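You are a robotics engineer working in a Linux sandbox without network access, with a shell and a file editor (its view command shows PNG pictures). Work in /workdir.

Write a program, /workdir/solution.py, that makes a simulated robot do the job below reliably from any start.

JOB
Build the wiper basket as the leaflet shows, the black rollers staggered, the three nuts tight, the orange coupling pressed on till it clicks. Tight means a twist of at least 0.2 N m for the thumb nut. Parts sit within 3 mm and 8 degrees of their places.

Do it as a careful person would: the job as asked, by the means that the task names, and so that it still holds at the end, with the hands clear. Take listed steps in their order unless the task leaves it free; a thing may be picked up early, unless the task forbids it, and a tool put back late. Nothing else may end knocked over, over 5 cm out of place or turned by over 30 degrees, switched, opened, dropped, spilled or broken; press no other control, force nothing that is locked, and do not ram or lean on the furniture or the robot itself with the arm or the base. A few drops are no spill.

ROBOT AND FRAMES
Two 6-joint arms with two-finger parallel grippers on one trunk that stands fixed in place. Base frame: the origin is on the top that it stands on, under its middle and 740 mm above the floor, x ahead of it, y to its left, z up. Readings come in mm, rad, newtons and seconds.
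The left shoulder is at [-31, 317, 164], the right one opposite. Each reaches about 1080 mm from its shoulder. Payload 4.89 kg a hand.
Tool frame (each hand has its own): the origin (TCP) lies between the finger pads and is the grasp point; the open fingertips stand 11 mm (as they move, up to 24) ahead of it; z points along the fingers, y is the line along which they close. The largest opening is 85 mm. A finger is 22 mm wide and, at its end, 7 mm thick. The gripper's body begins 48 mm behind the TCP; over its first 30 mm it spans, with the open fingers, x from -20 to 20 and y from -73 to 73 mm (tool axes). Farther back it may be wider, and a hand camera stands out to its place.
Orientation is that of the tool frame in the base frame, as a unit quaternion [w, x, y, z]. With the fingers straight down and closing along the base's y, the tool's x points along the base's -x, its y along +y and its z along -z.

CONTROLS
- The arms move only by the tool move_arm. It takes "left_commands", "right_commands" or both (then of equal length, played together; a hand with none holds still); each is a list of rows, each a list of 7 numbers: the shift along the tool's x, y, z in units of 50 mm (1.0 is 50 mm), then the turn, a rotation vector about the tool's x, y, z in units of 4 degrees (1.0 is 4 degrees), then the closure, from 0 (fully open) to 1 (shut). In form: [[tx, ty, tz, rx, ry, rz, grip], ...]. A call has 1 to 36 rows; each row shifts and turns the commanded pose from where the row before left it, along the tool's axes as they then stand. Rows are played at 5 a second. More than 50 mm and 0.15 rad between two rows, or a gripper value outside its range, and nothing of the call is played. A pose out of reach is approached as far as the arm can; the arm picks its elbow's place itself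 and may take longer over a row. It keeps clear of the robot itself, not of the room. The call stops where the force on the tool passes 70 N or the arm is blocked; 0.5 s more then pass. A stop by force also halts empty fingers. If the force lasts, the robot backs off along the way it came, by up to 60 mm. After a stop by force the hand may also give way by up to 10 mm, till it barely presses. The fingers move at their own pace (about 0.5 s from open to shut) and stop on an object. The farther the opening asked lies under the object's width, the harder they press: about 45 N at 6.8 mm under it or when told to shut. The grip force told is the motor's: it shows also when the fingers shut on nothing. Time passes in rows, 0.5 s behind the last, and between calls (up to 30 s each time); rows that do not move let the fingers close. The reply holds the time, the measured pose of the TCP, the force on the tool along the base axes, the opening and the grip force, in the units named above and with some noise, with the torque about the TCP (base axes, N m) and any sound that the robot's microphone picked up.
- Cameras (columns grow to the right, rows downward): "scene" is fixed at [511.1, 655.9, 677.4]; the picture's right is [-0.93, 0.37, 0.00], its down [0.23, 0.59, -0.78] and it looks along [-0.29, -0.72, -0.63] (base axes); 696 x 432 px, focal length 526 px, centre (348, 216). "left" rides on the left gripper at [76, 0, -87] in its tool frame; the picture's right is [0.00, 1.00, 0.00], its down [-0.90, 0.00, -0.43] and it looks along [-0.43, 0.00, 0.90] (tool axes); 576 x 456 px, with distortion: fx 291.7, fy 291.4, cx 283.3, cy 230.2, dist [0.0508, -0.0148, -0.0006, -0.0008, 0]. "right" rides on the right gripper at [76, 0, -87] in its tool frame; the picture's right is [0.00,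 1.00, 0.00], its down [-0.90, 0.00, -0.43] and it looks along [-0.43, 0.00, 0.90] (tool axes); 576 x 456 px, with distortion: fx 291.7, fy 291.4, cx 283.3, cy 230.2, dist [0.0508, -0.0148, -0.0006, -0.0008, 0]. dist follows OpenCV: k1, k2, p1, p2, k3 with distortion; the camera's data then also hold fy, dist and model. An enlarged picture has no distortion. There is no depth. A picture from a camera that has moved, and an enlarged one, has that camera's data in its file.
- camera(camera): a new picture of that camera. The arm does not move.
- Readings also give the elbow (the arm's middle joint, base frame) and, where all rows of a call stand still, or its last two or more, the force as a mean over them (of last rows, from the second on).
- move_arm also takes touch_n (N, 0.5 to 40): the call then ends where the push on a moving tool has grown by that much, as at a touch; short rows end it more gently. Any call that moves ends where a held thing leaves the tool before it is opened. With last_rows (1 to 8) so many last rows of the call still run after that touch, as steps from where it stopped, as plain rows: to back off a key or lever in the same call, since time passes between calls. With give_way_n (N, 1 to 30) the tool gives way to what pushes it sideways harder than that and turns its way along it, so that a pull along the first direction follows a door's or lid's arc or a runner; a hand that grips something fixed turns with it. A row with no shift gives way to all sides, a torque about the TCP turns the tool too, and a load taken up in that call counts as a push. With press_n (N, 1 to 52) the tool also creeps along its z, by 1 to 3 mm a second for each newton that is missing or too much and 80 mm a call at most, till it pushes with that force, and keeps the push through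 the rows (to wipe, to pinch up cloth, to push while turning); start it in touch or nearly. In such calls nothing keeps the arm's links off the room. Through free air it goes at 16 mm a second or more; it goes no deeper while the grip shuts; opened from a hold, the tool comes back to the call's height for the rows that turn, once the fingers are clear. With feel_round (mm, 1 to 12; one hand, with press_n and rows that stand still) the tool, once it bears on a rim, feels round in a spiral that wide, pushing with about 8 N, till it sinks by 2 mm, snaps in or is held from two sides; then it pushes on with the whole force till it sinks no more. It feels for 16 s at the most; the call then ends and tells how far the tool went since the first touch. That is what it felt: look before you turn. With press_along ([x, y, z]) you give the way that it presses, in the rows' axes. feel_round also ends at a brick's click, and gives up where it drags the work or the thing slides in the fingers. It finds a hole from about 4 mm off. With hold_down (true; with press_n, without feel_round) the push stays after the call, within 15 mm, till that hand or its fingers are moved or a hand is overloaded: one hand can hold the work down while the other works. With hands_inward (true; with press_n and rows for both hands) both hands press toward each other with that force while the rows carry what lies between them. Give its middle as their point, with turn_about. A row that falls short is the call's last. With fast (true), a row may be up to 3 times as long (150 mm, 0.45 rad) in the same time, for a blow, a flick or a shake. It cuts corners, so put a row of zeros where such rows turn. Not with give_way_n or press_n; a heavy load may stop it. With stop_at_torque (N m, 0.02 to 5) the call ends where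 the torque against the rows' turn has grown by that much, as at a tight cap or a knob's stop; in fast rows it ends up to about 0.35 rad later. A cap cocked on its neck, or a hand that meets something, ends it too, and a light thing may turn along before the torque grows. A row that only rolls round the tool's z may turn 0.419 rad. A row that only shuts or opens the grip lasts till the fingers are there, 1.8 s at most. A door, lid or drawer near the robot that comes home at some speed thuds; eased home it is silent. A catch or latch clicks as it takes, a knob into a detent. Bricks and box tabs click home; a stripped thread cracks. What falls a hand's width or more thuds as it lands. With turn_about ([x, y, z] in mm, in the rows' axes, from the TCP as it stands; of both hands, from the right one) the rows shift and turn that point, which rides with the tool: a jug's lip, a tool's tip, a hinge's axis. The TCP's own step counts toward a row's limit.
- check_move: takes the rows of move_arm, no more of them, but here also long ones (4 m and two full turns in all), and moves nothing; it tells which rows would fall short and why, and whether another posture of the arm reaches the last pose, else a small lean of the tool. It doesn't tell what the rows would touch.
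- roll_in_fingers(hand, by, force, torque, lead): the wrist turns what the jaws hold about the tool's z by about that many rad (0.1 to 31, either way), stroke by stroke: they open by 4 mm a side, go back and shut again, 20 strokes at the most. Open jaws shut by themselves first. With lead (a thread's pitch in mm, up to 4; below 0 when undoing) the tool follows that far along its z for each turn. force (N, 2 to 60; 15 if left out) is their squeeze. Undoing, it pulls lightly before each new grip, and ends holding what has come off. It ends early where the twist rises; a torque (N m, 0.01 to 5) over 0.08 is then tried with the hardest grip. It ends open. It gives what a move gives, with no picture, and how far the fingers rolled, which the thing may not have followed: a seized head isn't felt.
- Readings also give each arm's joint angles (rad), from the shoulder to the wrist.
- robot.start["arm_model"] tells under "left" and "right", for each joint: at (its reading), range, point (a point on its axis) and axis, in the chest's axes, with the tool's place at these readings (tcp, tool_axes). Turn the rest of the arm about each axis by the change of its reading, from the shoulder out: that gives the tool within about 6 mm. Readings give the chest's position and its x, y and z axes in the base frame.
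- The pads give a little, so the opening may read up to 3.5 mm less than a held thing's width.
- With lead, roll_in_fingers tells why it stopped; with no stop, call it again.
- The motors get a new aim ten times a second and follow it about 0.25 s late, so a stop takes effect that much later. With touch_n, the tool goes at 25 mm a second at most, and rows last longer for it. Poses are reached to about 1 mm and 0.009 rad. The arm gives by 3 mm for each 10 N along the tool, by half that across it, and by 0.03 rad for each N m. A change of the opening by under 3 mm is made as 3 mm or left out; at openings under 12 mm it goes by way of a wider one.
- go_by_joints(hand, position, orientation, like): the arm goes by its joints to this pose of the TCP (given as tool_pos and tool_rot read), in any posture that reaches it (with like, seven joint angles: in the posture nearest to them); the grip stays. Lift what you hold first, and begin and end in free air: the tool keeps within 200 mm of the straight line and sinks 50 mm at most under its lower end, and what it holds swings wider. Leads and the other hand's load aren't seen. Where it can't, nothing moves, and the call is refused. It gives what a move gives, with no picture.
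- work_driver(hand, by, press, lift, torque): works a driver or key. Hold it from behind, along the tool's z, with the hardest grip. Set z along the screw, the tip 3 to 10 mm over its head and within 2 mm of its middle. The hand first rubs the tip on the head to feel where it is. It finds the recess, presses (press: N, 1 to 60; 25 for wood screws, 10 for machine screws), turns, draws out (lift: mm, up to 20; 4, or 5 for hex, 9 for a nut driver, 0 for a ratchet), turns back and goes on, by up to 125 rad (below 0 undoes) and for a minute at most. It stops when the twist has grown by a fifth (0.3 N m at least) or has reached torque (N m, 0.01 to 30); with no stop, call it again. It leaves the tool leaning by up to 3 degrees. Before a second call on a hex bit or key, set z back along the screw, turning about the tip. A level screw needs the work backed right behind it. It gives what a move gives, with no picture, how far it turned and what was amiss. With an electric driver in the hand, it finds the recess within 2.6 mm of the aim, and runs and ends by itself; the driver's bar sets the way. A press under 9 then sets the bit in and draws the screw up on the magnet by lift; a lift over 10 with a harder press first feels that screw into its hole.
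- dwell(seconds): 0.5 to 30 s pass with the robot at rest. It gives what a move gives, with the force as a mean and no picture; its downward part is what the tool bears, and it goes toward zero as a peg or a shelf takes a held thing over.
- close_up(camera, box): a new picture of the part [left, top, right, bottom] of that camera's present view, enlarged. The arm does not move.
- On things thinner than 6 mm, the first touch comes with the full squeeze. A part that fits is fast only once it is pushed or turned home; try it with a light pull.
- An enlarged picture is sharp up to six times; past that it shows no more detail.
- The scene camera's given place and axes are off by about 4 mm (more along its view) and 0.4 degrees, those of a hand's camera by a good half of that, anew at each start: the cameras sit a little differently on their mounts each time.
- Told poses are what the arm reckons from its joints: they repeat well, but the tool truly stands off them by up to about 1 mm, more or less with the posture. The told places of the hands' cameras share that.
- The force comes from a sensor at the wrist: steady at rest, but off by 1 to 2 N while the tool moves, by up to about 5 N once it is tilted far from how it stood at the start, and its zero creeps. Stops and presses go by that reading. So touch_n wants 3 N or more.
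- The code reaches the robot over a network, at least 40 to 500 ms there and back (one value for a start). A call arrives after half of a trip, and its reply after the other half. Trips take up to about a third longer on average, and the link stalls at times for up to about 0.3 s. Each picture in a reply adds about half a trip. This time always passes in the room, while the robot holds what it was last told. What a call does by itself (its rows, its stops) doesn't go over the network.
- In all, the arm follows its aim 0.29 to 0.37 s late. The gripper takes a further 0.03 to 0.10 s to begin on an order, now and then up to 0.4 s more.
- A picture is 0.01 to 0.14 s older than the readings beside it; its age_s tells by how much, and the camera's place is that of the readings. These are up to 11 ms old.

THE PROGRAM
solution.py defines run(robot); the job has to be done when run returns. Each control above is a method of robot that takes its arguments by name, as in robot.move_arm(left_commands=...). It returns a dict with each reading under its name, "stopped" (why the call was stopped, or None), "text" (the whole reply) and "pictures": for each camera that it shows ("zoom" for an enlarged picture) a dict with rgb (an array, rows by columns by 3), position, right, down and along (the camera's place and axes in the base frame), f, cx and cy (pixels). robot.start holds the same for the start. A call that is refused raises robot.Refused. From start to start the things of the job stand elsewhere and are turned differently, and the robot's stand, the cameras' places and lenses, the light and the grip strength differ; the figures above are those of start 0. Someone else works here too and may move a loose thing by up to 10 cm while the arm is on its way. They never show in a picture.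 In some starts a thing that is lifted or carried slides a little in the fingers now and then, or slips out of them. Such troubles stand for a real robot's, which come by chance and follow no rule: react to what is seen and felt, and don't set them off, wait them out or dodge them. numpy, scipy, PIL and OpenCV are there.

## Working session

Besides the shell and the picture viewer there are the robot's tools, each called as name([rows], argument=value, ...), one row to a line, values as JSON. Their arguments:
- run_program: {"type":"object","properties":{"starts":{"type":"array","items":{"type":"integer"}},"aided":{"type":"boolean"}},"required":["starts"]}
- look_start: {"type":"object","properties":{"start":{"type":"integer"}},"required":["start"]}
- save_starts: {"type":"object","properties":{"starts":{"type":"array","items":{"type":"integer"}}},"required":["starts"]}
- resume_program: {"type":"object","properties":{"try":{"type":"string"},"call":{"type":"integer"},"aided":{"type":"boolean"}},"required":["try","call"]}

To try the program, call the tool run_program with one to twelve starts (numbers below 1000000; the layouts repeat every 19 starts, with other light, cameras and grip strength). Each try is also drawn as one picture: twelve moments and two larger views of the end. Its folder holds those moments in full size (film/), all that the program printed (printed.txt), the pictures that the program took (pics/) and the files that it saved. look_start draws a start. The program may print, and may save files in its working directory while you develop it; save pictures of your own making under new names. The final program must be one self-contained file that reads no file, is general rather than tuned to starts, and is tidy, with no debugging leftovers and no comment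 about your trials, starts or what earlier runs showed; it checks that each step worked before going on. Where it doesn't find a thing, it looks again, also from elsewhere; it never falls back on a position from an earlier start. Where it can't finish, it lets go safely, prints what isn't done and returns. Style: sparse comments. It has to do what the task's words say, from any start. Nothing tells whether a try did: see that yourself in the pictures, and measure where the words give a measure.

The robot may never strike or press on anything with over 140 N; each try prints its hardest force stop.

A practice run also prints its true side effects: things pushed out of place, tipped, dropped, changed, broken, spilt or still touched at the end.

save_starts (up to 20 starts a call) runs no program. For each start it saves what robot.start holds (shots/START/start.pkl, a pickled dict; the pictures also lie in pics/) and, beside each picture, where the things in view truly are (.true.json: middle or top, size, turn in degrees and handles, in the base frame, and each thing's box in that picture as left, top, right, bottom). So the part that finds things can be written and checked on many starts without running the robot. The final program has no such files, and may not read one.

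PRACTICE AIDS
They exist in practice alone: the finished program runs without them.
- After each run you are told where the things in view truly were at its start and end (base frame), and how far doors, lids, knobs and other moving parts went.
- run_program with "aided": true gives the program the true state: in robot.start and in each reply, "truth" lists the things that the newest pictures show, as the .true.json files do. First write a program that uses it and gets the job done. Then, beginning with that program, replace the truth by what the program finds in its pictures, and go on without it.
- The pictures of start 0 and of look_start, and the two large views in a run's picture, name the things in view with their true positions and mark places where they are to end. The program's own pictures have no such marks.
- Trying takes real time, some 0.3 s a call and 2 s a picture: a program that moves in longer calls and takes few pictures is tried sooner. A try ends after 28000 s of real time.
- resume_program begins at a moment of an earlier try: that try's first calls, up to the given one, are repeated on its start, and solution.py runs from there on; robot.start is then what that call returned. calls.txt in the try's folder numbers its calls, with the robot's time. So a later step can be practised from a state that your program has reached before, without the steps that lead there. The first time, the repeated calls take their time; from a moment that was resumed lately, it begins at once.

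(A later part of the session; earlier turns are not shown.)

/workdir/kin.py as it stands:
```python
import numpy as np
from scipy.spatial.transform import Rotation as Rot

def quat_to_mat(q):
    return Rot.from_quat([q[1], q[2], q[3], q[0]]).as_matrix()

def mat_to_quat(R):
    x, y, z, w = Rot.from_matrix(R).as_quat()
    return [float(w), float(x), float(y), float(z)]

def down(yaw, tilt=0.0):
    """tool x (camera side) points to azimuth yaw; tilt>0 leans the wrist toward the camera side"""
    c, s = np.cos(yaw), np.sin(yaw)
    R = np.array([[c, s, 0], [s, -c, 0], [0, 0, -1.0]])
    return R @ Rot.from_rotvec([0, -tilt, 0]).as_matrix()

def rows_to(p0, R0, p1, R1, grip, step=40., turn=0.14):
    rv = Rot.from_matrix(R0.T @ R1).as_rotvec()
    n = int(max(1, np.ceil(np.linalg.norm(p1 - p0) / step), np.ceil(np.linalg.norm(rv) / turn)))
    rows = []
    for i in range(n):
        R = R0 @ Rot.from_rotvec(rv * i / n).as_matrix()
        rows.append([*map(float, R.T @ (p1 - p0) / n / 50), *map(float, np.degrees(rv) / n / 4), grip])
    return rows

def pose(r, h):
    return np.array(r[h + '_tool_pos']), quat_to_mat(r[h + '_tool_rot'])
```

View /workdir/view/ortho.png

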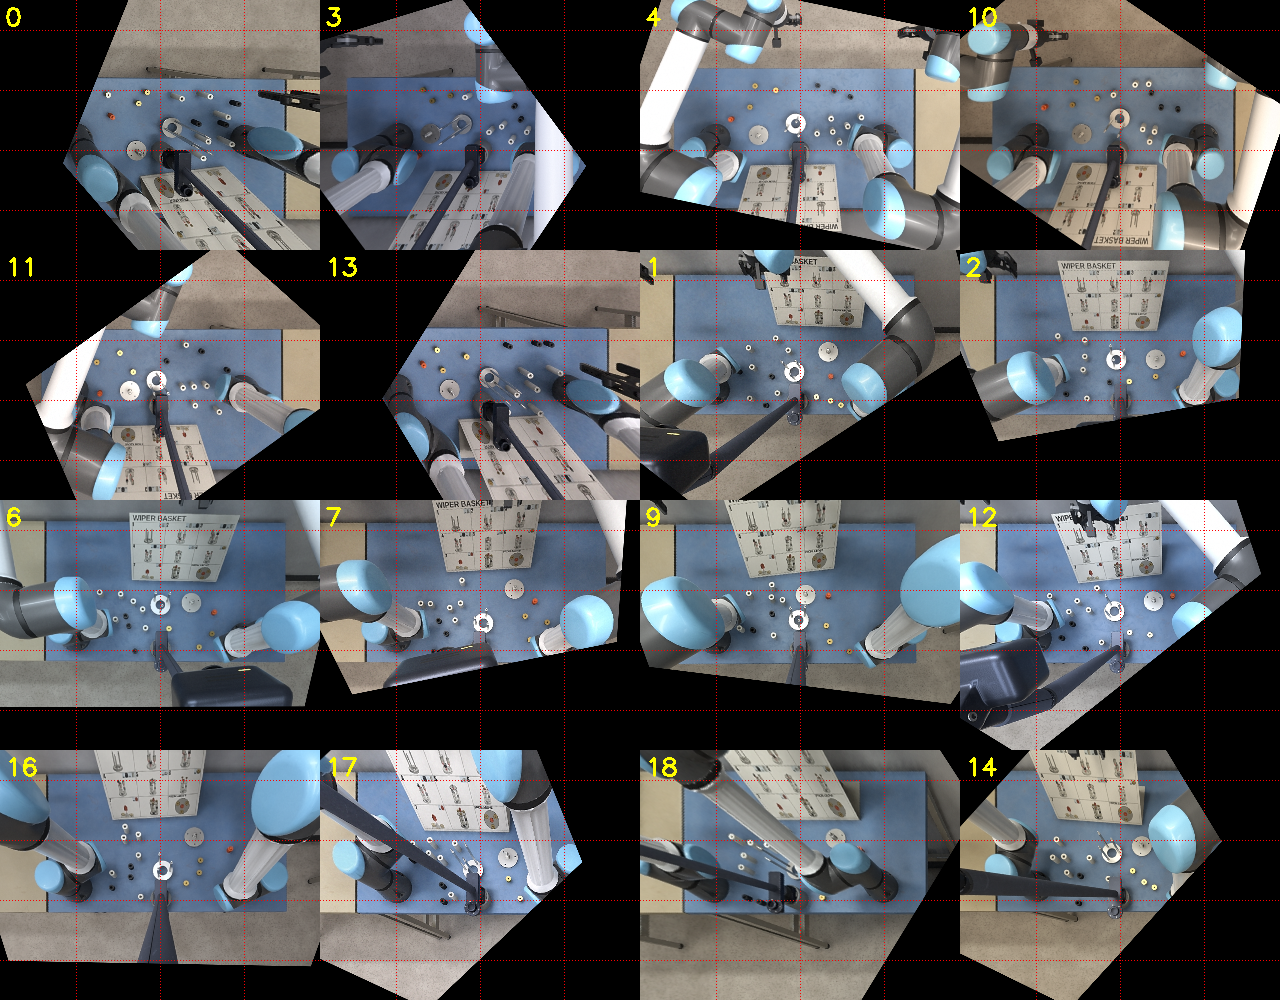

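```bash
cd /workdir
cat >> kin.py <<'E'

SIDE = {'left': 1, 'right': -1}
UP = np.array([0, 0, 1.0])
def wrap(a): return (a + np.pi) % (2 * np.pi) - np.pi

def ik(hand, p, R):
    s = SIDE[hand]
    base = np.array([60, 420.0 * s, 164])
    tz = R[:, 2]
    w3 = p - 242 * tz - base
    D = np.hypot(w3[0], w3[1])
    if D < 140: return None
    h = np.arctan2(w3[1], w3[0]) + s * np.arcsin(134 / D)
    u = np.array([np.cos(h), np.sin(h), 0]); n = s * np.array([np.sin(h), -np.cos(h), 0])
    q6 = np.arccos(np.clip(tz @ n, -1, 1))
    a = wrap(np.arctan2(tz @ u, tz[2]) - np.pi) + np.pi / 2
    e = np.sin(a) * u + np.cos(a) * UP
    w2 = w3 - 100 * e
    r, z = w2 @ u, w2[2]
    c = (r * r + z * z - 425 ** 2 - 392 ** 2) / (2 * 425 * 392)
    if abs(c) > 1: return None
    q4 = np.arccos(c)
    q2 = np.arctan2(r, z) - np.arctan2(392 * np.sin(q4), 425 + 392 * c)
    q7 = -s * np.arctan2(np.cross(-e, R[:, 0]) @ tz, -e @ R[:, 0])
    return np.array([-s * h, q2, q4, q2 + q4 + np.pi / 2 - a, q6, q7])

class Hand:
    def __init__(self, robot, name):
        self.robot, self.name, self.grip = robot, name, 0.0
        self.r = robot.start
        self.p, self.R = pose(self.r, name)
    def go(self, p, yaw, tilt=0., grip=None, step=40, **kw):
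        if grip is not None: self.grip = grip
        R = down(yaw, tilt); p = np.array(p, float)
        rows = rows_to(self.p, self.R, p, R, self.grip, step) + [[0,0,0,0,0,0,self.grip]]*2
        for i in range(0, len(rows), 36):
            self.r = self.robot.move_arm(**{self.name + '_commands': rows[i:i+36]}, **kw)
        self.p, self.R = pose(self.r, self.name)
        q = ik(self.name, p, R)
        print(self.name, 'err', (self.p - p).round(1), Rot.from_matrix(R.T @ self.R).as_rotvec().round(4), self.r['stopped'], 'gap', self.r[self.name+'_finger_gap'], 'F', self.r[self.name+'_contact_force'], 'dq', None if q is None else (q-np.delete(self.r[self.name+'_joint angles'],2)).round(3))
    def zoom(self, P, half):
        c = self.p + self.R @ [76, 0, -87]
        d = self.R.T @ (np.array(P) - c)
        z = d @ [-.43, 0, .903]
        u, v = 283.3 + 291.7 * d[1] / z, 230.2 + 291.7 * (d @ [-.903, 0, -.43]) / z
        k = 291.7 * half / z
        return self.robot.close_up(camera=self.name, box=[int(u - k * 576 / 456), int(v - k), int(u + k * 576 / 456), int(v + k)])
E
cat > exp.py <<'E'
def run(robot):
    L=Hand(robot,'left'); Rh=Hand(robot,'right'); d=np.radians
    Rh.go([400,-400,330],d(180))
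    Rh.go([300,-330,300],d(180))
    L.go([300,200,330],d(180))
    L.go([208,90,260],d(90))
    L.go([208,40,200],d(90))
    L.zoom([208,20,140],60); L.zoom([208,20,12],60)
    L.go([208,60,200],d(90),d(40))
    L.zoom([208,20,130],50)
    L.go([208,100,170],d(90),d(40))
    L.zoom([208,20,130],50); L.zoom([208,20,20],60)
    L.go([215,171,200],d(90))
    L.go([215,171,100],d(90))
    L.zoom([216,171,45],25)
    L.go([215,171,200],d(90))
    L.go([300,330,300],d(180))
    Rh.go([212,-176,200],d(270))
    Rh.go([212,-176,100],d(270))
    Rh.zoom([212,-176,15],60)
    Rh.go([212,-176,100],d(180),d(30))
    Rh.zoom([212,-176,25],30)
    Rh.go([125,-174,120],d(120))
    Rh.go([125,-174,120],d(45))
    Rh.go([125,-174,70],d(45))
    Rh.zoom([125,-174,10],20)
    Rh.go([237,-309,120],d(90))
    Rh.go([237,-309,80],d(90))
    Rh.zoom([237,-309,20],25)
    Rh.go([237,-260,250],d(90))
E
cat kin.py exp.py > solution.py; python3 -c "
from kin import *
import pickle
for s in (0,1):
  d=pickle.load(open(f'shots/{s}/start.pkl','rb'))
  for h in SIDE: print(ik(h,*pose(d,h)).round(3),d[h+'_joint angles'])
d=np.radians
for a in [([212,-176,200],270,0),([212,-176,100],180,30),([125,-174,120],120,0),([125,-174,70],45,0),([237,-309,80],90,0),([300,-330,300],180,0)]: print(ik('right',np.array(a[0],float),down(d(a[1]),d(a[2]))).round(2))
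for a in [([208,60,200],90,40),([208,100,170],90,40)]: print(ik('left',np.array(a[0],float),down(d(a[1]),d(a[2]))).round(2))
"
```

```text
[0.725 0.15  1.531 1.682 1.569 0.723] [0.724, 0.15, 0.0, 1.531, 1.681, 1.569, 0.724]
[-0.568 -0.108  1.778  1.673  1.571 -0.568] [-0.569, -0.108, 0.0, 1.777, 1.672, 1.571, -0.569]
[-0.613 -0.472  1.895  1.423  1.571 -0.613] [-0.613, -0.471, 0.0, 1.894, 1.422, 1.571, -0.613]
[0.703 0.118 1.429 1.548 1.569 0.701] [0.703, 0.119, 0.0, 1.429, 1.548, 1.569, 0.702]
[ 0.53 -0.57  2.35  1.78  1.57 -1.04]
[ 0.87 -0.38  2.76  2.74  1.96  0.8 ]
[ 0.76 -0.62  2.58  1.96  1.57  1.81]
[ 0.76 -0.5   2.68  2.18  1.57  3.11]
[-0.14 -0.81  2.73  1.92  1.57  1.43]
[-0.19 -0.69  2.13  1.44  1.57 -0.19]
[ 0.38 -0.6   2.59  2.3   0.93 -1.08]
[ 0.19 -0.76  2.67  2.07  0.89 -1.33]
```

```bash
cd /workdir; sed -i 's/d(45)/d(70)/g' exp.py; cat kin.py exp.py > solution.py
cat > sheet.py <<'E'
import sys,glob,numpy as np,cv2
from PIL import Image
def sheet(files,out,cols=3,w=464):
    I=[]
    for f in files:
        im=np.array(Image.open(f).convert('RGB')); h=int(w*456/576)
        s=min(w/im.shape[1],h/im.shape[0]); im=cv2.resize(im,None,fx=s,fy=s,interpolation=cv2.INTER_AREA)
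        c=np.zeros((h,w,3),np.uint8); c[:im.shape[0],:im.shape[1]]=im[:h,:w]
        cv2.putText(c,f.split('/')[-1][:-4],(3,15),0,.5,(255,255,0),1); I.append(c)
    while len(I)%cols: I.append(0*I[0])
    Image.fromarray(np.vstack([np.hstack(I[i:i+cols]) for i in range(0,len(I),cols)])).save(out)
if __name__=='__main__':
    sheet(sys.argv[4:],sys.argv[1],int(sys.argv[2]),int(sys.argv[3]))
E
```

```text
(no output)
```

run_program(starts=[2], aided=true)

```text
start 2: the program ran to its end; ended at 53 s after 30 calls; force stops 0; side effects: none; picture: runs/005_start2/film.png
truly, at the start (base frame, mm): wiper frame middle [208.0, 20.0, 73.0], turned -108.0 degrees; long roller middle [314.0, 300.0, 23.0], turned -93.0 degrees; long roller middle [295.0, 171.0, 23.0], turned -68.0 degrees; long roller middle [216.0, 171.0, 23.0], turned -79.0 degrees; short roller middle [39.0, 268.0, 13.0], turned -110.0 degrees; long roller middle [15.0, 161.0, 23.0], turned -102.0 degrees; long roller middle [152.0, 179.0, 23.0], turned -104.0 degrees; short roller middle [96.0, 53.0, 13.0], turned -85.0 degrees; top plate middle [212.0, -176.0, 20.0], turned -86.0 degrees; thumb nut middle [100.0, -44.0, 8.0], turned -106.0 degrees; thumb nut middle [125.0, -174.0, 8.0], turned -80.0 degrees; thumb nut middle [66.0, -288.0, 8.0], turned -125.0 degrees; drive coupling middle [237.0, -309.0, 16.0], turned -114.0 degrees; leaflet middle [452.0, 27.0, 133.0], turned -90.0 degrees
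truly, at the end (base frame, mm): wiper frame middle [208.0, 20.0, 73.0], turned -108.0 degrees; long roller middle [314.0, 300.0, 23.0], turned -93.0 degrees; long roller middle [295.0, 171.0, 23.0], turned -68.0 degrees; long roller middle [216.0, 171.0, 23.0], turned -79.0 degrees; short roller middle [39.0, 268.0, 13.0], turned -110.0 degrees; long roller middle [204.0, 328.0, 23.0], turned -72.0 degrees; long roller middle [15.0, 161.0, 23.0], turned -102.0 degrees; long roller middle [152.0, 179.0, 23.0], turned -104.0 degrees; short roller middle [96.0, 53.0, 13.0], turned -85.0 degrees; top plate middle [212.0, -176.0, 20.0], turned -86.0 degrees; thumb nut middle [100.0, -44.0, 8.0], turned -106.0 degrees; thumb nut middle [125.0, -174.0, 8.0], turned -80.0 degrees; thumb nut middle [66.0, -288.0, 8.0], turned -125.0 degrees; drive coupling middle [237.0, -309.0, 16.0], turned -114.0 degrees; leaflet middle [452.0, 27.0, 133.0], turned -90.0 degrees
ht err [-0.1 -0.6 -0.6] [ 0.  0. -0.] None gap 85.2 F [-0.3, -0.7, -0.2] dq [ 0.003  0.002 -0.003 -0.    -0.     0.003]
left err [ 0.2 -0.3 -0.4] [-0.002  0.     0.004] None gap 85.2 F [0.4, 0.7, 0.6] dq [-0.001 -0.001 -0.     0.    -0.002  0.002]
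left err [ 0.1 -0.2  0.5] [-0.0028  0.     -0.0057] None gap 85.2 F [1.0, 0.2, 0.6] dq [-0.001  0.     0.001 -0.001 -0.002 -0.007]
left err [-0.7 -0.3 -0.2] [-0.0014  0.0014  0.0028] None gap 85.2 F [-0.1, 0.3, 0.5] dq [-0.002 -0.001  0.    -0.    -0.002 -0.001]
left err [0.6 0.3 0. ] [ 0.0018 -0.0017  0.0008] None gap 85.2 F [1.8, 0.7, 1.2] dq [0.005 0.    0.001 0.005 0.002 0.006]
left err [-0.7 -0.5  0.3] [-0.0024 -0.0004 -0.0066] None gap 85.2 F [1.2, -0.1, 0.9] dq [-0.003  0.002 -0.002 -0.006 -0.001 -0.012]
left err [ 0.9  0.3 -0.3] [ 0.0028 -0.      0.0071] None gap 85.2 F [0.4, -0.5, 0.1] dq [ 0.004 -0.001  0.     0.001  0.002  0.011]
left err [-0.4 -0.6  0.4] [-0.0014 -0.0042 -0.0028] None gap 85.2 F [1.0, -0.1, 0.2] dq [-0.001  0.004 -0.001 -0.003  0.002 -0.003]
left err [-0.1  0.4 -0.2] [-0.0028  0.0028 -0.0014] None gap 85.2 F [0.0, 0.0, 0.2] dq [-0.003  0.001 -0.002 -0.003 -0.005 -0.005]
left err [ 0.4 -0.7 -0.5] [-0.002  0.     0.006] None gap 85.2 F [-0.2, -0.1, 0.0] dq [-0.004 -0.001 -0.001 -0.004 -0.002 -0.001]
right err [ 0.1 -0.5 -0.5] [-0.0028  0.     -0.0014] None gap 85.2 F [-0.2, -1.0, 0.2] dq [ 0.005  0.001 -0.     0.003  0.002  0.005]
right err [ 0.5 -0.1  0.2] [ 0.0014  0.0014 -0.0014] None gap 85.2 F [-0.4, 0.1, 0.1] dq [ 0.002  0.001  0.    -0.001 -0.     0.003]
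right err [0.7 0.3 0.1] [ 0.0035 -0.0003  0.0053] None gap 85.2 F [-1.8, -1.5, -2.5] dq [-0.001 -0.003  0.002  0.001 -0.003 -0.006]
right err [-0.4 -0.6 -0.2] [ 0.001   0.0017 -0.0017] None gap 85.2 F [-0.6, -0.4, -0.3] dq [ 0.004  0.002 -0.001  0.003  0.002  0.006]
right err [ 0.4  0.2 -0.2] [-0.0016 -0.0011 -0.0009] None gap 85.2 F [-0.2, 0.0, -0.7] dq [-0.001 -0.003 -0.001 -0.004 -0.002  0.001]
right err [-0.3  0.6 -0.1] [-0.0016 -0.0011 -0.0009] None gap 85.2 F [0.1, 0.0, 0.4] dq [-0.003 -0.003  0.001 -0.003 -0.002 -0.001]
right err [-43.1  51.6 -19.3] [-0.0028  0.0057  0.1345] None gap 85.2 F [-0.2, -1.0, -0.2] dq [-0.323 -0.027 -0.047 -0.077  0.005 -0.457]
right err [-43.1  51.6  20.7] [-0.0028  0.0028  0.1345] None gap 85.2 F [-0.3, -1.1, -0.2] dq [-0.324  0.031  0.049  0.076  0.004 -0.459]
right err [ 0.7 -0.6 -0.1] [ 0.0028 -0.0057 -0.    ] None gap 85.2 F [-0.5, -1.3, 0.0] dq [-0.001 -0.007  0.002 -0.    -0.003 -0.001]
```

```bash
cd /workdir; ls runs/005_start2/pics/; python3 sheet.py view/a.png 3 464 runs/005_start2/pics/*zoom.png; cat runs/005_start2/pics/*zoom.json | head -c 700
```

```text
000_left.json
000_left.png
000_right.json
000_right.png
000_scene.json
000_scene.png
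008_zoom.json
008_zoom.png
009_zoom.json
009_zoom.png
011_zoom.json
011_zoom.png
014_zoom.json
014_zoom.png
015_zoom.json
015_zoom.png
019_zoom.json
019_zoom.png
026_zoom.json
026_zoom.png
028_zoom.json
028_zoom.png
033_zoom.json
033_zoom.png
037_zoom.json
037_zoom.png
{"position": [208.1, 115.7, 286.1], "right": [1.0, -0.003, 0.0034], "down": [-0.0041, -0.9028, 0.4299], "along": [0.0018, -0.4299, -0.9028], "f": 660.5, "cx": 286.0, "cy": 140.5, "age_s": 0.028}{"position": [208.1, 115.7, 286.2], "right": [1.0, -0.003, 0.0035], "down": [-0.0042, -0.9028, 0.4299], "along": [0.0018, -0.4299, -0.9028], "f": 1098.6, "cx": 287.0, "cy": 349.4, "age_s": 0.041}{"position": [209.3, 174.6, 217.4], "right": [1.0, -0.0029, 0.0005], "down": [-0.0017, -0.4134, 0.9106], "along": [-0.0025, -0.9106, -0.4134], "f": 806.9, "cx": 291.2, "cy": 300.1, "age_s": 0.03}{"position": [207.3, 213.7, 187.4], "right": [1.0, 0.0053, 0.0002], "down": [0.002, -0.4139, 0.9103], "along": [0.00
```

View /workdir/view/a.png

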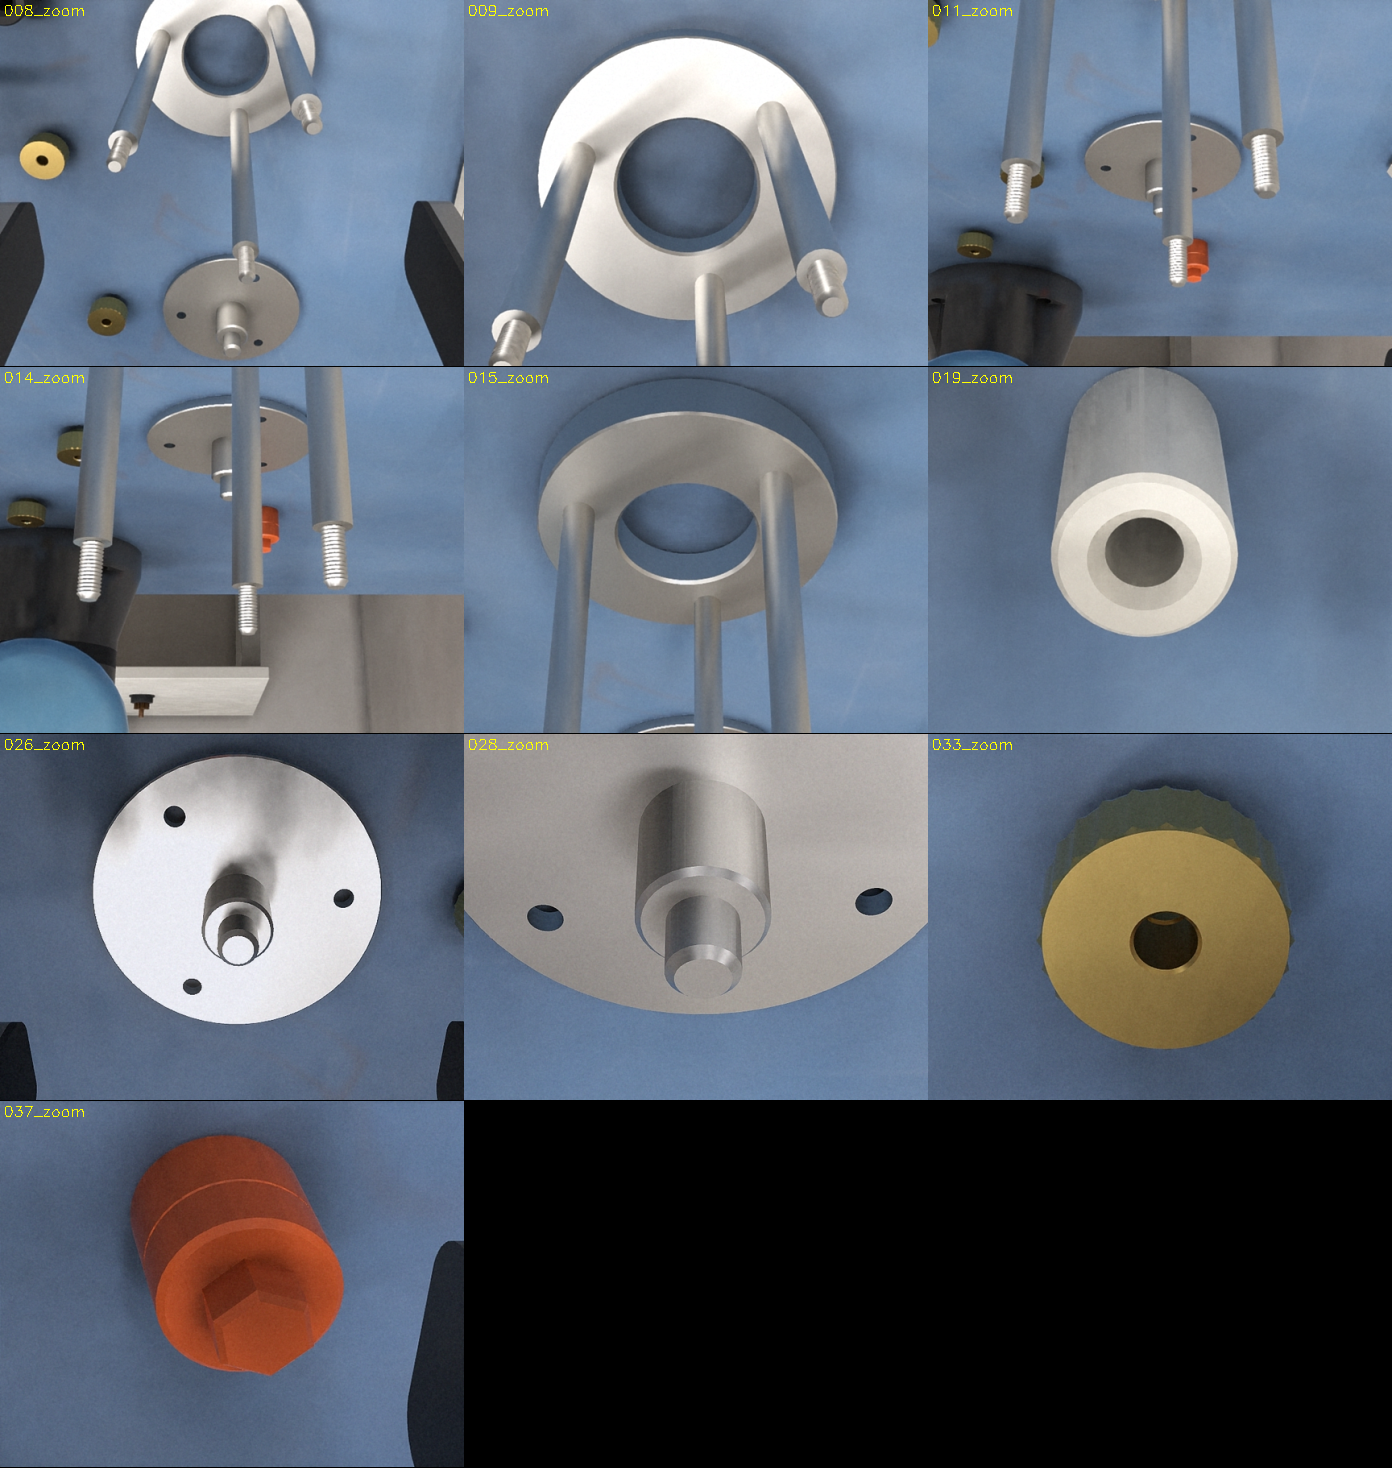

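```bash
cd /workdir; cat > dv.py <<'E'
import json,numpy as np,cv2
from PIL import Image
from scipy.optimize import minimize
from scipy.ndimage import map_coordinates,gaussian_filter
def load(f):
    p={k:(np.array(v) if isinstance(v,list) else v) for k,v in json.load(open(f+'.json')).items()}
    p['rgb']=np.array(Image.open(f+'.png').convert('RGB')); return p
def proj(p,P):
    d=np.asarray(P,float)-p['position']; z=d@p['along']
    return np.stack([p['cx']+p['f']*(d@p['right'])/z,p['cy']+p['f']*(d@p['down'])/z],-1)
def ray(p,u):
    d=p['along']+p['right']*(u[0]-p['cx'])/p['f']+p['down']*(u[1]-p['cy'])/p['f']; return d/np.linalg.norm(d)
def onz(p,u,z):
    d=ray(p,u); return p['position']+d*(z-p['position'][2])/d[2]
def onaxis(p,u,xy):
    "height and lateral offset on the vertical plane through xy that faces the camera"
    n=np.r_[np.array(xy)-p['position'][:2],0]; n/=np.linalg.norm(n); d=ray(p,u)
    P=p['position']+d*((np.r_[xy,0]-p['position'])@n)/(d@n)
    return round(P[2],2), round((P[:2]-xy)@[n[1],-n[0]],2)
def circ(x,y,z,r,a0=0,a1=2*np.pi,n=90):
    a=np.linspace(a0,a1,n); return np.stack([x+r*np.cos(a),y+r*np.sin(a),z+0*a],-1)
def grad(p,s=1.2):
    I=p['rgb'].astype(float)
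    return np.sqrt(sum(gaussian_filter(I[...,c],s,order=o)**2 for c in range(3) for o in((0,1),(1,0))))
def fitc(p,u,z,r,a=(0,2*np.pi)):
    P=onz(p,u,z); x=np.array([P[0],P[1],r])
    for s in (4,2,1):
        G=np.sqrt(grad(p,s))
        def f(x):
            U=proj(p,circ(x[0],x[1],z,x[2],*a)); return -map_coordinates(G,[U[:,1],U[:,0]],order=1).mean()
        x=minimize(f,x,method='Nelder-Mead',options=dict(initial_simplex=np.vstack([x,x+.3*np.eye(3)]))).x
    return x.round(2)
E
cat > m1.py <<'E'
from dv import *
D='runs/005_start2/pics/'; k=576/464
def U(x,y): return ((x%464)*k,(y%367)*k)
p=load(D+'019_zoom'); print('roller',fitc(p,U(1144,560),45,11.5),fitc(p,U(1144,560),45,8),fitc(p,U(1144,552),42.5,5.5),fitc(p,U(1144,555),44,12.7,(2.5,6.9)))
p=load(D+'026_zoom'); print('plate',fitc(p,U(237,900),4,49),[fitc(p,U(*u),4,3.4) for u in((174,816),(343,898),(192,986))],'stub',fitc(p,U(238,950),40,4.3),'hub',fitc(p,U(238,932),28,9.5))
p=load(D+'033_zoom'); print('nut',fitc(p,U(1166,946),16,13),fitc(p,U(1166,942),16,3.5))
p=load(D+'009_zoom'); print('ring',fitc(p,U(688,188),15,48.5),fitc(p,U(688,188),15,23.5),'tip',fitc(p,U(832,305),146,2), 'sh',fitc(p,U(822,272),131,5))
p=load(D+'015_zoom'); print('ring',fitc(p,U(688,533),15,48.5),fitc(p,U(688,533),15,23.5))
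ims=[]
for f,box in (('014_zoom',(380,160,450,300)),('028_zoom',(190,30,400,350)),('037_zoom',(140,20,450,360))):
    p=load(D+f); im=p['rgb'][box[1]:box[3],box[0]:box[2]]; s=700/im.shape[0]; ims.append(cv2.resize(im,None,fx=s,fy=s,interpolation=cv2.INTER_CUBIC)[:700]); print(f,s,ims[-1].shape)
Image.fromarray(np.hstack(ims)).save('view/a.png')
E
python3 m1.py
```

```text
roller [214.13 170.49  12.76] [214.13 169.94   7.87] [214.12 169.88   5.47] [214.13 169.96  12.86]
plate [ 210.81 -175.86   49.13] [array([ 230.9 , -206.33,    3.47]), array([ 174.27, -178.18,    3.47]), array([ 227.06, -143.15,    3.47])] stub [ 210.56 -176.72    4.53] hub [ 210.63 -176.69   10.06]
nut [ 125.33 -174.57   13.  ] [ 125.45 -174.23    3.47]
ring [206.    19.73  47.88] [206.26  20.49  22.97] tip [232.99  44.58   2.58] sh [232.83  43.76   4.9 ]
ring [205.79  20.59  48.17] [205.67  21.09  22.57]
014_zoom 5.0 (700, 350, 3)
028_zoom 2.1875 (700, 459, 3)
037_zoom 2.0588235294117645 (700, 638, 3)
```

View /workdir/view/a.png

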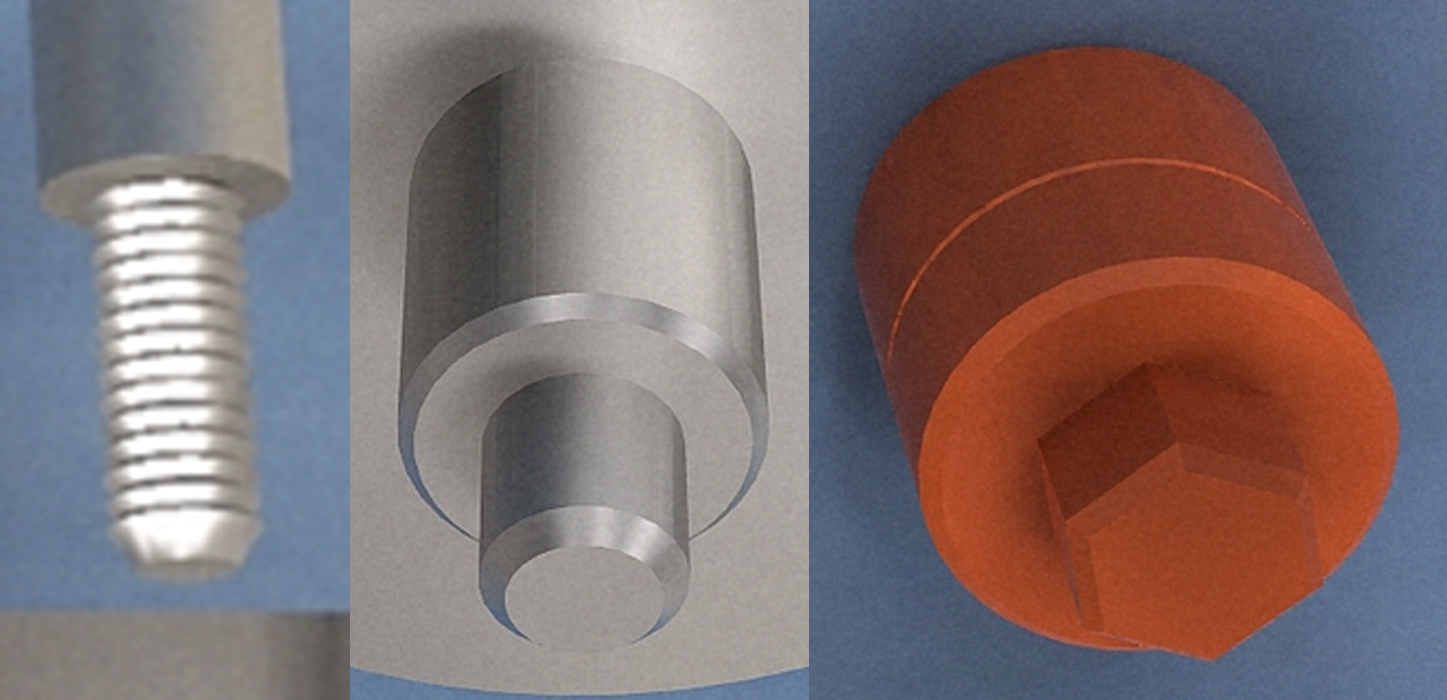

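```bash
cd /workdir
cat > m2.py <<'E'
from dv import *
D='runs/005_start2/pics/'; k=576/464
def U(x,y): return ((x%464)*k,(y%367)*k)
p=load(D+'014_zoom')
def Z(x,y): return (380+x/5,160+y/5)
xy=np.array([232.8,44.3])
for n,u in dict(shoulder=(165,190),tip=(188,570),cham=(185,522),t0=(170,197),t11=(185,511)).items(): print(n,onaxis(p,Z(*u),xy))
p=load(D+'015_zoom'); print('ring near top/bottom',onaxis(p,U(688,414),[206,20.5+49]),onaxis(p,U(688,379),[206,20.5+49]))
p=load(D+'028_zoom')
def Z(x,y): return (190+(x-350)/2.1875,30+y/2.1875)
c=np.array([211.5,-176.]); 
for n,u,r in [('hubfoot',(583,60),11),('hubch',(583,293),11),('hubtop',(583,320),10),('stubfoot',(583,373),6),('stubch',(583,506),6),('stubtop',(583,546),4.5)]: print(n,onaxis(p,Z(*u),c-[r,0]))
print(onaxis(p,Z(399,420),c),onaxis(p,Z(769,420),c),onaxis(p,Z(480,580),c),onaxis(p,Z(690,580),c))
p=load(D+'037_zoom')
for z in (22,23,24): print(z,fitc(p,(140+(1160-809)/2.0588,20+460/2.0588),z,12.3,(0,3.14)))
p=load(D+'033_zoom'); print('nut',onaxis(p,U(1166,830),[125.3+13*.342,-174.5+13*.94]),onaxis(p,U(1166,788),[125.3+13*.342,-174.5+13*.94]))
E
python3 m2.py
cat > exp.py <<'E'
import re
def run(robot):
    L=Hand(robot,'left'); Rh=Hand(robot,'right'); d=np.radians
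    Rh.go([400,-400,330],d(180))
    L.go([300,200,330],d(180))
    def mv(rows,**k):
        r=robot.move_arm(left_commands=rows,**k); print('  ',r['left_tool_pos'],r['left_tool_rot'],r['left_finger_gap'],r['clock']); return r
    z=[0,0,0,0,0,0,0]
    for i in range(3): mv([z])
    for i in range(4): mv([[0.004,0,0,0,0,0,0],z])
    for i in range(2): mv([[-0.008,0,0,0,0,0,0],z])
    mv([[0,0,.8,0,0,0,0]]); mv([[0,0,-.8,0,0,0,0]]); mv([z]); r=mv([z])
    L.p,L.R=pose(r,'left')
    def probe(tag,a,b,yaw,tilt):
        a=np.array(a,float); b=np.array(b,float); R=down(d(yaw),d(tilt))
        rows=rows_to(L.p,L.R,np.r_[a[:2],330],R,0,1e4,1e4)+rows_to(np.r_[a[:2],330],R,a,R,0,1e4,1e4)+rows_to(a,R,b,R,0,1e4,1e4)
        t=robot.check_move(left_commands=rows)['text']
        m=re.search(r'\(row (\d): (.*?); short by ([\d.]+)',t)
        if m and m[1]=='3': print(tag,yaw,tilt,m[2],(b+(a-b)/np.linalg.norm(a-b)*float(m[3])).round().tolist())
        else: print(tag,yaw,tilt,t[:120])
    for zz in (30,130):
        for yaw in (180,135,90,45,225,270): probe('base',[60,130,zz] if 0 else [160,120,zz],[80,360,zz],yaw,0)
    for yaw,tilt in ((270,15),(270,30),(270,45),(90,-15),(90,-30),(90,-45)): probe('base',[160,120,30],[80,360,30],yaw,tilt)
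    for zz in (30,160):
        for yaw in (180,90,270,20): probe('mast',[220,0,zz],[0,0,zz],yaw,0)
    for yaw in (180,90,270,20): probe('masty',[20,180,30],[20,0,30],yaw,0)
    L.go([250,150,300],d(180))
    Rh.go([250,-200,300],d(270))
    Rh.go([250,-60,330],d(270),d(60))
    for yaw,g in ((180,0),(90,0),(90,0.7),(90,1)):
        L.go([250,150,300],d(yaw),grip=g); robot.camera(camera='left'); Rh.zoom([250,150,360],120)
    L.go([250,150,300],d(270),grip=0.7); Rh.zoom([250,150,360],120)
E
cat kin.py exp.py > solution.py
```

```text
shoulder (np.float64(130.54), np.float64(0.3))
tip (np.float64(145.55), np.float64(0.29))
cham (np.float64(143.71), np.float64(0.29))
t0 (np.float64(130.83), np.float64(0.12))
t11 (np.float64(143.29), np.float64(0.27))
ring near top/bottom (np.float64(16.99), np.float64(-0.2)) (np.float64(3.58), np.float64(-0.15))
hubfoot (np.float64(5.15), np.float64(-0.6))
hubch (np.float64(26.1), np.float64(-0.57))
hubtop (np.float64(27.2), np.float64(-0.56))
stubfoot (np.float64(27.19), np.float64(-0.56))
stubch (np.float64(37.77), np.float64(-0.54))
stubtop (np.float64(39.37), np.float64(-0.54))
(np.float64(24.81), np.float64(10.55)) (np.float64(24.77), np.float64(-11.77)) (np.float64(37.78), np.float64(5.38)) (np.float64(37.76), np.float64(-6.68))
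22 [ 237.89 -310.16   12.61]
23 [ 237.69 -309.39   12.53]
24 [ 237.48 -308.63   12.45]
nut (np.float64(16.15), np.float64(-0.07)) (np.float64(5.1), np.float64(-0.16))
```

run_program(starts=[2], aided=true)

```text
start 2: the program ran to its end; ended at 57 s after 62 calls; force stops 0; side effects: none; picture: runs/006_start2/film.png
truly, at the start (base frame, mm): wiper frame middle [208.0, 20.0, 73.0], turned -108.0 degrees; long roller middle [314.0, 300.0, 23.0], turned -93.0 degrees; long roller middle [295.0, 171.0, 23.0], turned -68.0 degrees; long roller middle [216.0, 171.0, 23.0], turned -79.0 degrees; short roller middle [39.0, 268.0, 13.0], turned -110.0 degrees; long roller middle [15.0, 161.0, 23.0], turned -102.0 degrees; long roller middle [152.0, 179.0, 23.0], turned -104.0 degrees; short roller middle [96.0, 53.0, 13.0], turned -85.0 degrees; top plate middle [212.0, -176.0, 20.0], turned -86.0 degrees; thumb nut middle [100.0, -44.0, 8.0], turned -106.0 degrees; thumb nut middle [125.0, -174.0, 8.0], turned -80.0 degrees; thumb nut middle [66.0, -288.0, 8.0], turned -125.0 degrees; drive coupling middle [237.0, -309.0, 16.0], turned -114.0 degrees; leaflet middle [452.0, 27.0, 133.0], turned -90.0 degrees
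truly, at the end (base frame, mm): wiper frame middle [208.0, 20.0, 73.0], turned -108.0 degrees; short roller middle [108.0, 277.0, 13.0], turned -71.0 degrees; long roller middle [314.0, 300.0, 23.0], turned -93.0 degrees; long roller middle [295.0, 171.0, 23.0], turned -68.0 degrees; long roller middle [216.0, 171.0, 23.0], turned -79.0 degrees; short roller middle [39.0, 268.0, 13.0], turned -110.0 degrees; long roller middle [204.0, 328.0, 23.0], turned -72.0 degrees; long roller middle [15.0, 161.0, 23.0], turned -102.0 degrees; long roller middle [152.0, 179.0, 23.0], turned -104.0 degrees; short roller middle [96.0, 53.0, 13.0], turned -85.0 degrees; top plate middle [212.0, -176.0, 20.0], turned -86.0 degrees; thumb nut middle [100.0, -44.0, 8.0], turned -106.0 degrees; thumb nut middle [125.0, -174.0, 8.0], turned -80.0 degrees; drive coupling middle [237.0, -309.0, 16.0], turned -114.0 degrees; leaflet middle [452.0, 27.0, 133.0], turned -90.0 degrees
270 15 the arm would meet the robot's body [116.0, 253.0, 30.0]
base 270 30 the arm would meet the robot's body [97.0, 310.0, 30.0]
base 270 45 the arm would meet the robot's body [97.0, 310.0, 30.0]
base 90 -15 the arm would meet the robot's body [116.0, 253.0, 30.0]
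base 90 -30 the arm would meet the robot's body [98.0, 305.0, 30.0]
base 90 -45 the arm would meet the robot's body [97.0, 310.0, 30.0]
mast 180 0 the arm would meet the robot's body [107.0, 0.0, 30.0]
mast 90 0 the arm would meet the robot's body [109.0, 0.0, 30.0]
mast 270 0 the arm would meet the robot's body [109.0, 0.0, 30.0]
mast 20 0 the arm would meet the robot's body [70.0, 0.0, 30.0]
mast 180 0 the arm would meet the robot's body [76.0, 0.0, 160.0]
mast 90 0 the arm would meet the robot's body [69.0, 0.0, 160.0]
mast 270 0 the arm would meet the robot's body [69.0, 0.0, 160.0]
mast 20 0 the arm would meet the robot's body [38.0, 0.0, 160.0]
masty 180 0 left hand would fall short: row 2, 3 (row 2: the arm would meet the robot's body; short by 5.0 mm and 0.0 rad; no clear 
masty 90 0 left hand would fall short: row 2, 3 (row 2: the arm would meet the robot's body; short by 5.0 mm and 0.0 rad; no clear 
masty 270 0 left hand would fall short: row 2, 3 (row 2: the arm would meet the robot's body; short by 5.0 mm and 0.0 rad; no clear 
masty 20 0 left hand would fall short: row 2, 3 (row 2: the arm would meet the robot's body; short by 5.0 mm and 0.0 rad; no clear 
left err [ 0.2 -0.3 -0.4] [ 0.     0.    -0.004] None gap 85.2 F [-0.2, -0.4, 0.3] dq [-0.001 -0.001  0.    -0.002 -0.    -0.005]
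right err [ 0.1 -0.7 -0.1] [0.     0.0028 0.0057] None gap 85.2 F [0.0, -0.6, 0.1] dq [ 0.002  0.002 -0.     0.002 -0.002 -0.002]
right err [-0.7  0.2  0.5] [-0.0058 -0.0036 -0.0016] None gap 85.2 F [-1.9, -1.4, 1.2] dq [0.002 0.001 0.    0.011 0.005 0.011]
left err [ 0.2 -0.3 -0.3] [ 0.     0.    -0.004] None gap 85.2 F [0.0, -0.4, -0.1] dq [ 0.001 -0.001  0.    -0.002 -0.    -0.005]
left err [ 0.2 -0.3  0.1] [ 0.0028 -0.      0.0028] None gap 85.2 F [0.1, -0.1, 0.0] dq [ 0.001 -0.001  0.003  0.003  0.002  0.006]
left err [0.3 0.3 0.6] [-0.0042  0.0014  0.0028] None gap 25.2 F [0.6, -0.1, 0.0] dq [-0.003  0.002 -0.002 -0.004 -0.005 -0.   ]
left err [ 0.   0.2 -0.9] [ 0.0028 -0.     -0.0057] None gap 0.0 F [0.2, -0.5, 0.5] dq [ 0.002 -0.     0.     0.002  0.002 -0.003]
left err [ 0.   0.1 -0.8] [ 0.0028 -0.      0.0071] None gap 26.0 F [0.1, -0.3, 0.1] dq [ 0.001  0.002 -0.004 -0.004 -0.     0.007]
```

```bash
cd /workdir; head -30 runs/006_start2/printed.txt | cut -c1-170; python3 sheet.py view/a.png 3 464 $(ls runs/006_start2/pics/*.png | grep -v 000_)
```

```text
right err [0.  0.5 0.2] [-0.002  0.    -0.   ] None gap 85.2 F [-0.3, -1.5, -0.4] dq [ 0.     0.     0.001 -0.001  0.002  0.   ]
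left err [ 0.   0.3 -0.6] [-0.002  0.     0.004] None gap 85.2 F [0.6, 0.0, 0.6] dq [-0.    -0.001 -0.     0.    -0.002  0.004]
   [300.1, 200.3, 329.5] [-0.001, 0.002, 1.0, 0.001] 85.2 7.1
   [300.1, 200.3, 329.4] [-0.001, 0.002, 1.0, 0.001] 85.2 8.2
   [300.1, 200.3, 329.5] [-0.001, 0.002, 1.0, 0.001] 85.2 9.3
   [300.1, 200.3, 329.5] [0.0, 0.002, 1.0, 0.001] 85.2 10.6
   [299.0, 200.2, 329.4] [0.0, 0.002, 1.0, 0.001] 85.2 12.0
   [299.0, 200.2, 329.4] [-0.001, 0.002, 1.0, 0.001] 85.2 13.3
   [299.0, 200.2, 329.4] [-0.001, 0.002, 1.0, 0.001] 85.2 14.6
   [299.0, 200.2, 329.4] [0.0, 0.002, 1.0, 0.001] 85.2 15.9
   [299.0, 200.2, 329.4] [-0.001, 0.002, 1.0, 0.001] 85.2 17.3
   [300.0, 200.0, 289.8] [-0.001, 0.002, 1.0, 0.001] 85.2 18.4
   [299.5, 200.0, 330.3] [0.0, 0.002, 1.0, 0.001] 85.2 19.5
   [299.5, 200.0, 330.2] [-0.001, 0.002, 1.0, 0.001] 85.2 20.6
   [299.5, 200.0, 330.3] [0.0, 0.002, 1.0, 0.001] 85.2 21.7
base 180 0 the arm would meet the robot's body [139.0, 184.0, 30.0]
base 135 0 the arm would meet the robot's body [139.0, 184.0, 30.0]
base 90 0 the arm would meet the robot's body [139.0, 184.0, 30.0]
base 45 0 the arm would meet the robot's body [139.0, 184.0, 30.0]
base 225 0 the arm would meet the robot's body [139.0, 184.0, 30.0]
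base 270 0 the arm would meet the robot's body [139.0, 184.0, 30.0]
base 180 0 the arm would meet the robot's body [122.0, 233.0, 130.0]
base 135 0 the arm would meet the robot's body [125.0, 225.0, 130.0]
base 90 0 the arm would meet the robot's body [125.0, 226.0, 130.0]
base 45 0 the arm would meet the robot's body [127.0, 220.0, 130.0]
base 225 0 the arm would meet the robot's body [127.0, 220.0, 130.0]
base 270 0 the arm would meet the robot's body [125.0, 226.0, 130.0]
base 270 15 the arm would meet the robot's body [116.0, 253.0, 30.0]
base 270 30 the arm would meet the robot's body [97.0, 310.0, 30.0]
base 270 45 the arm would meet the robot's body [97.0, 310.0, 30.0]
```

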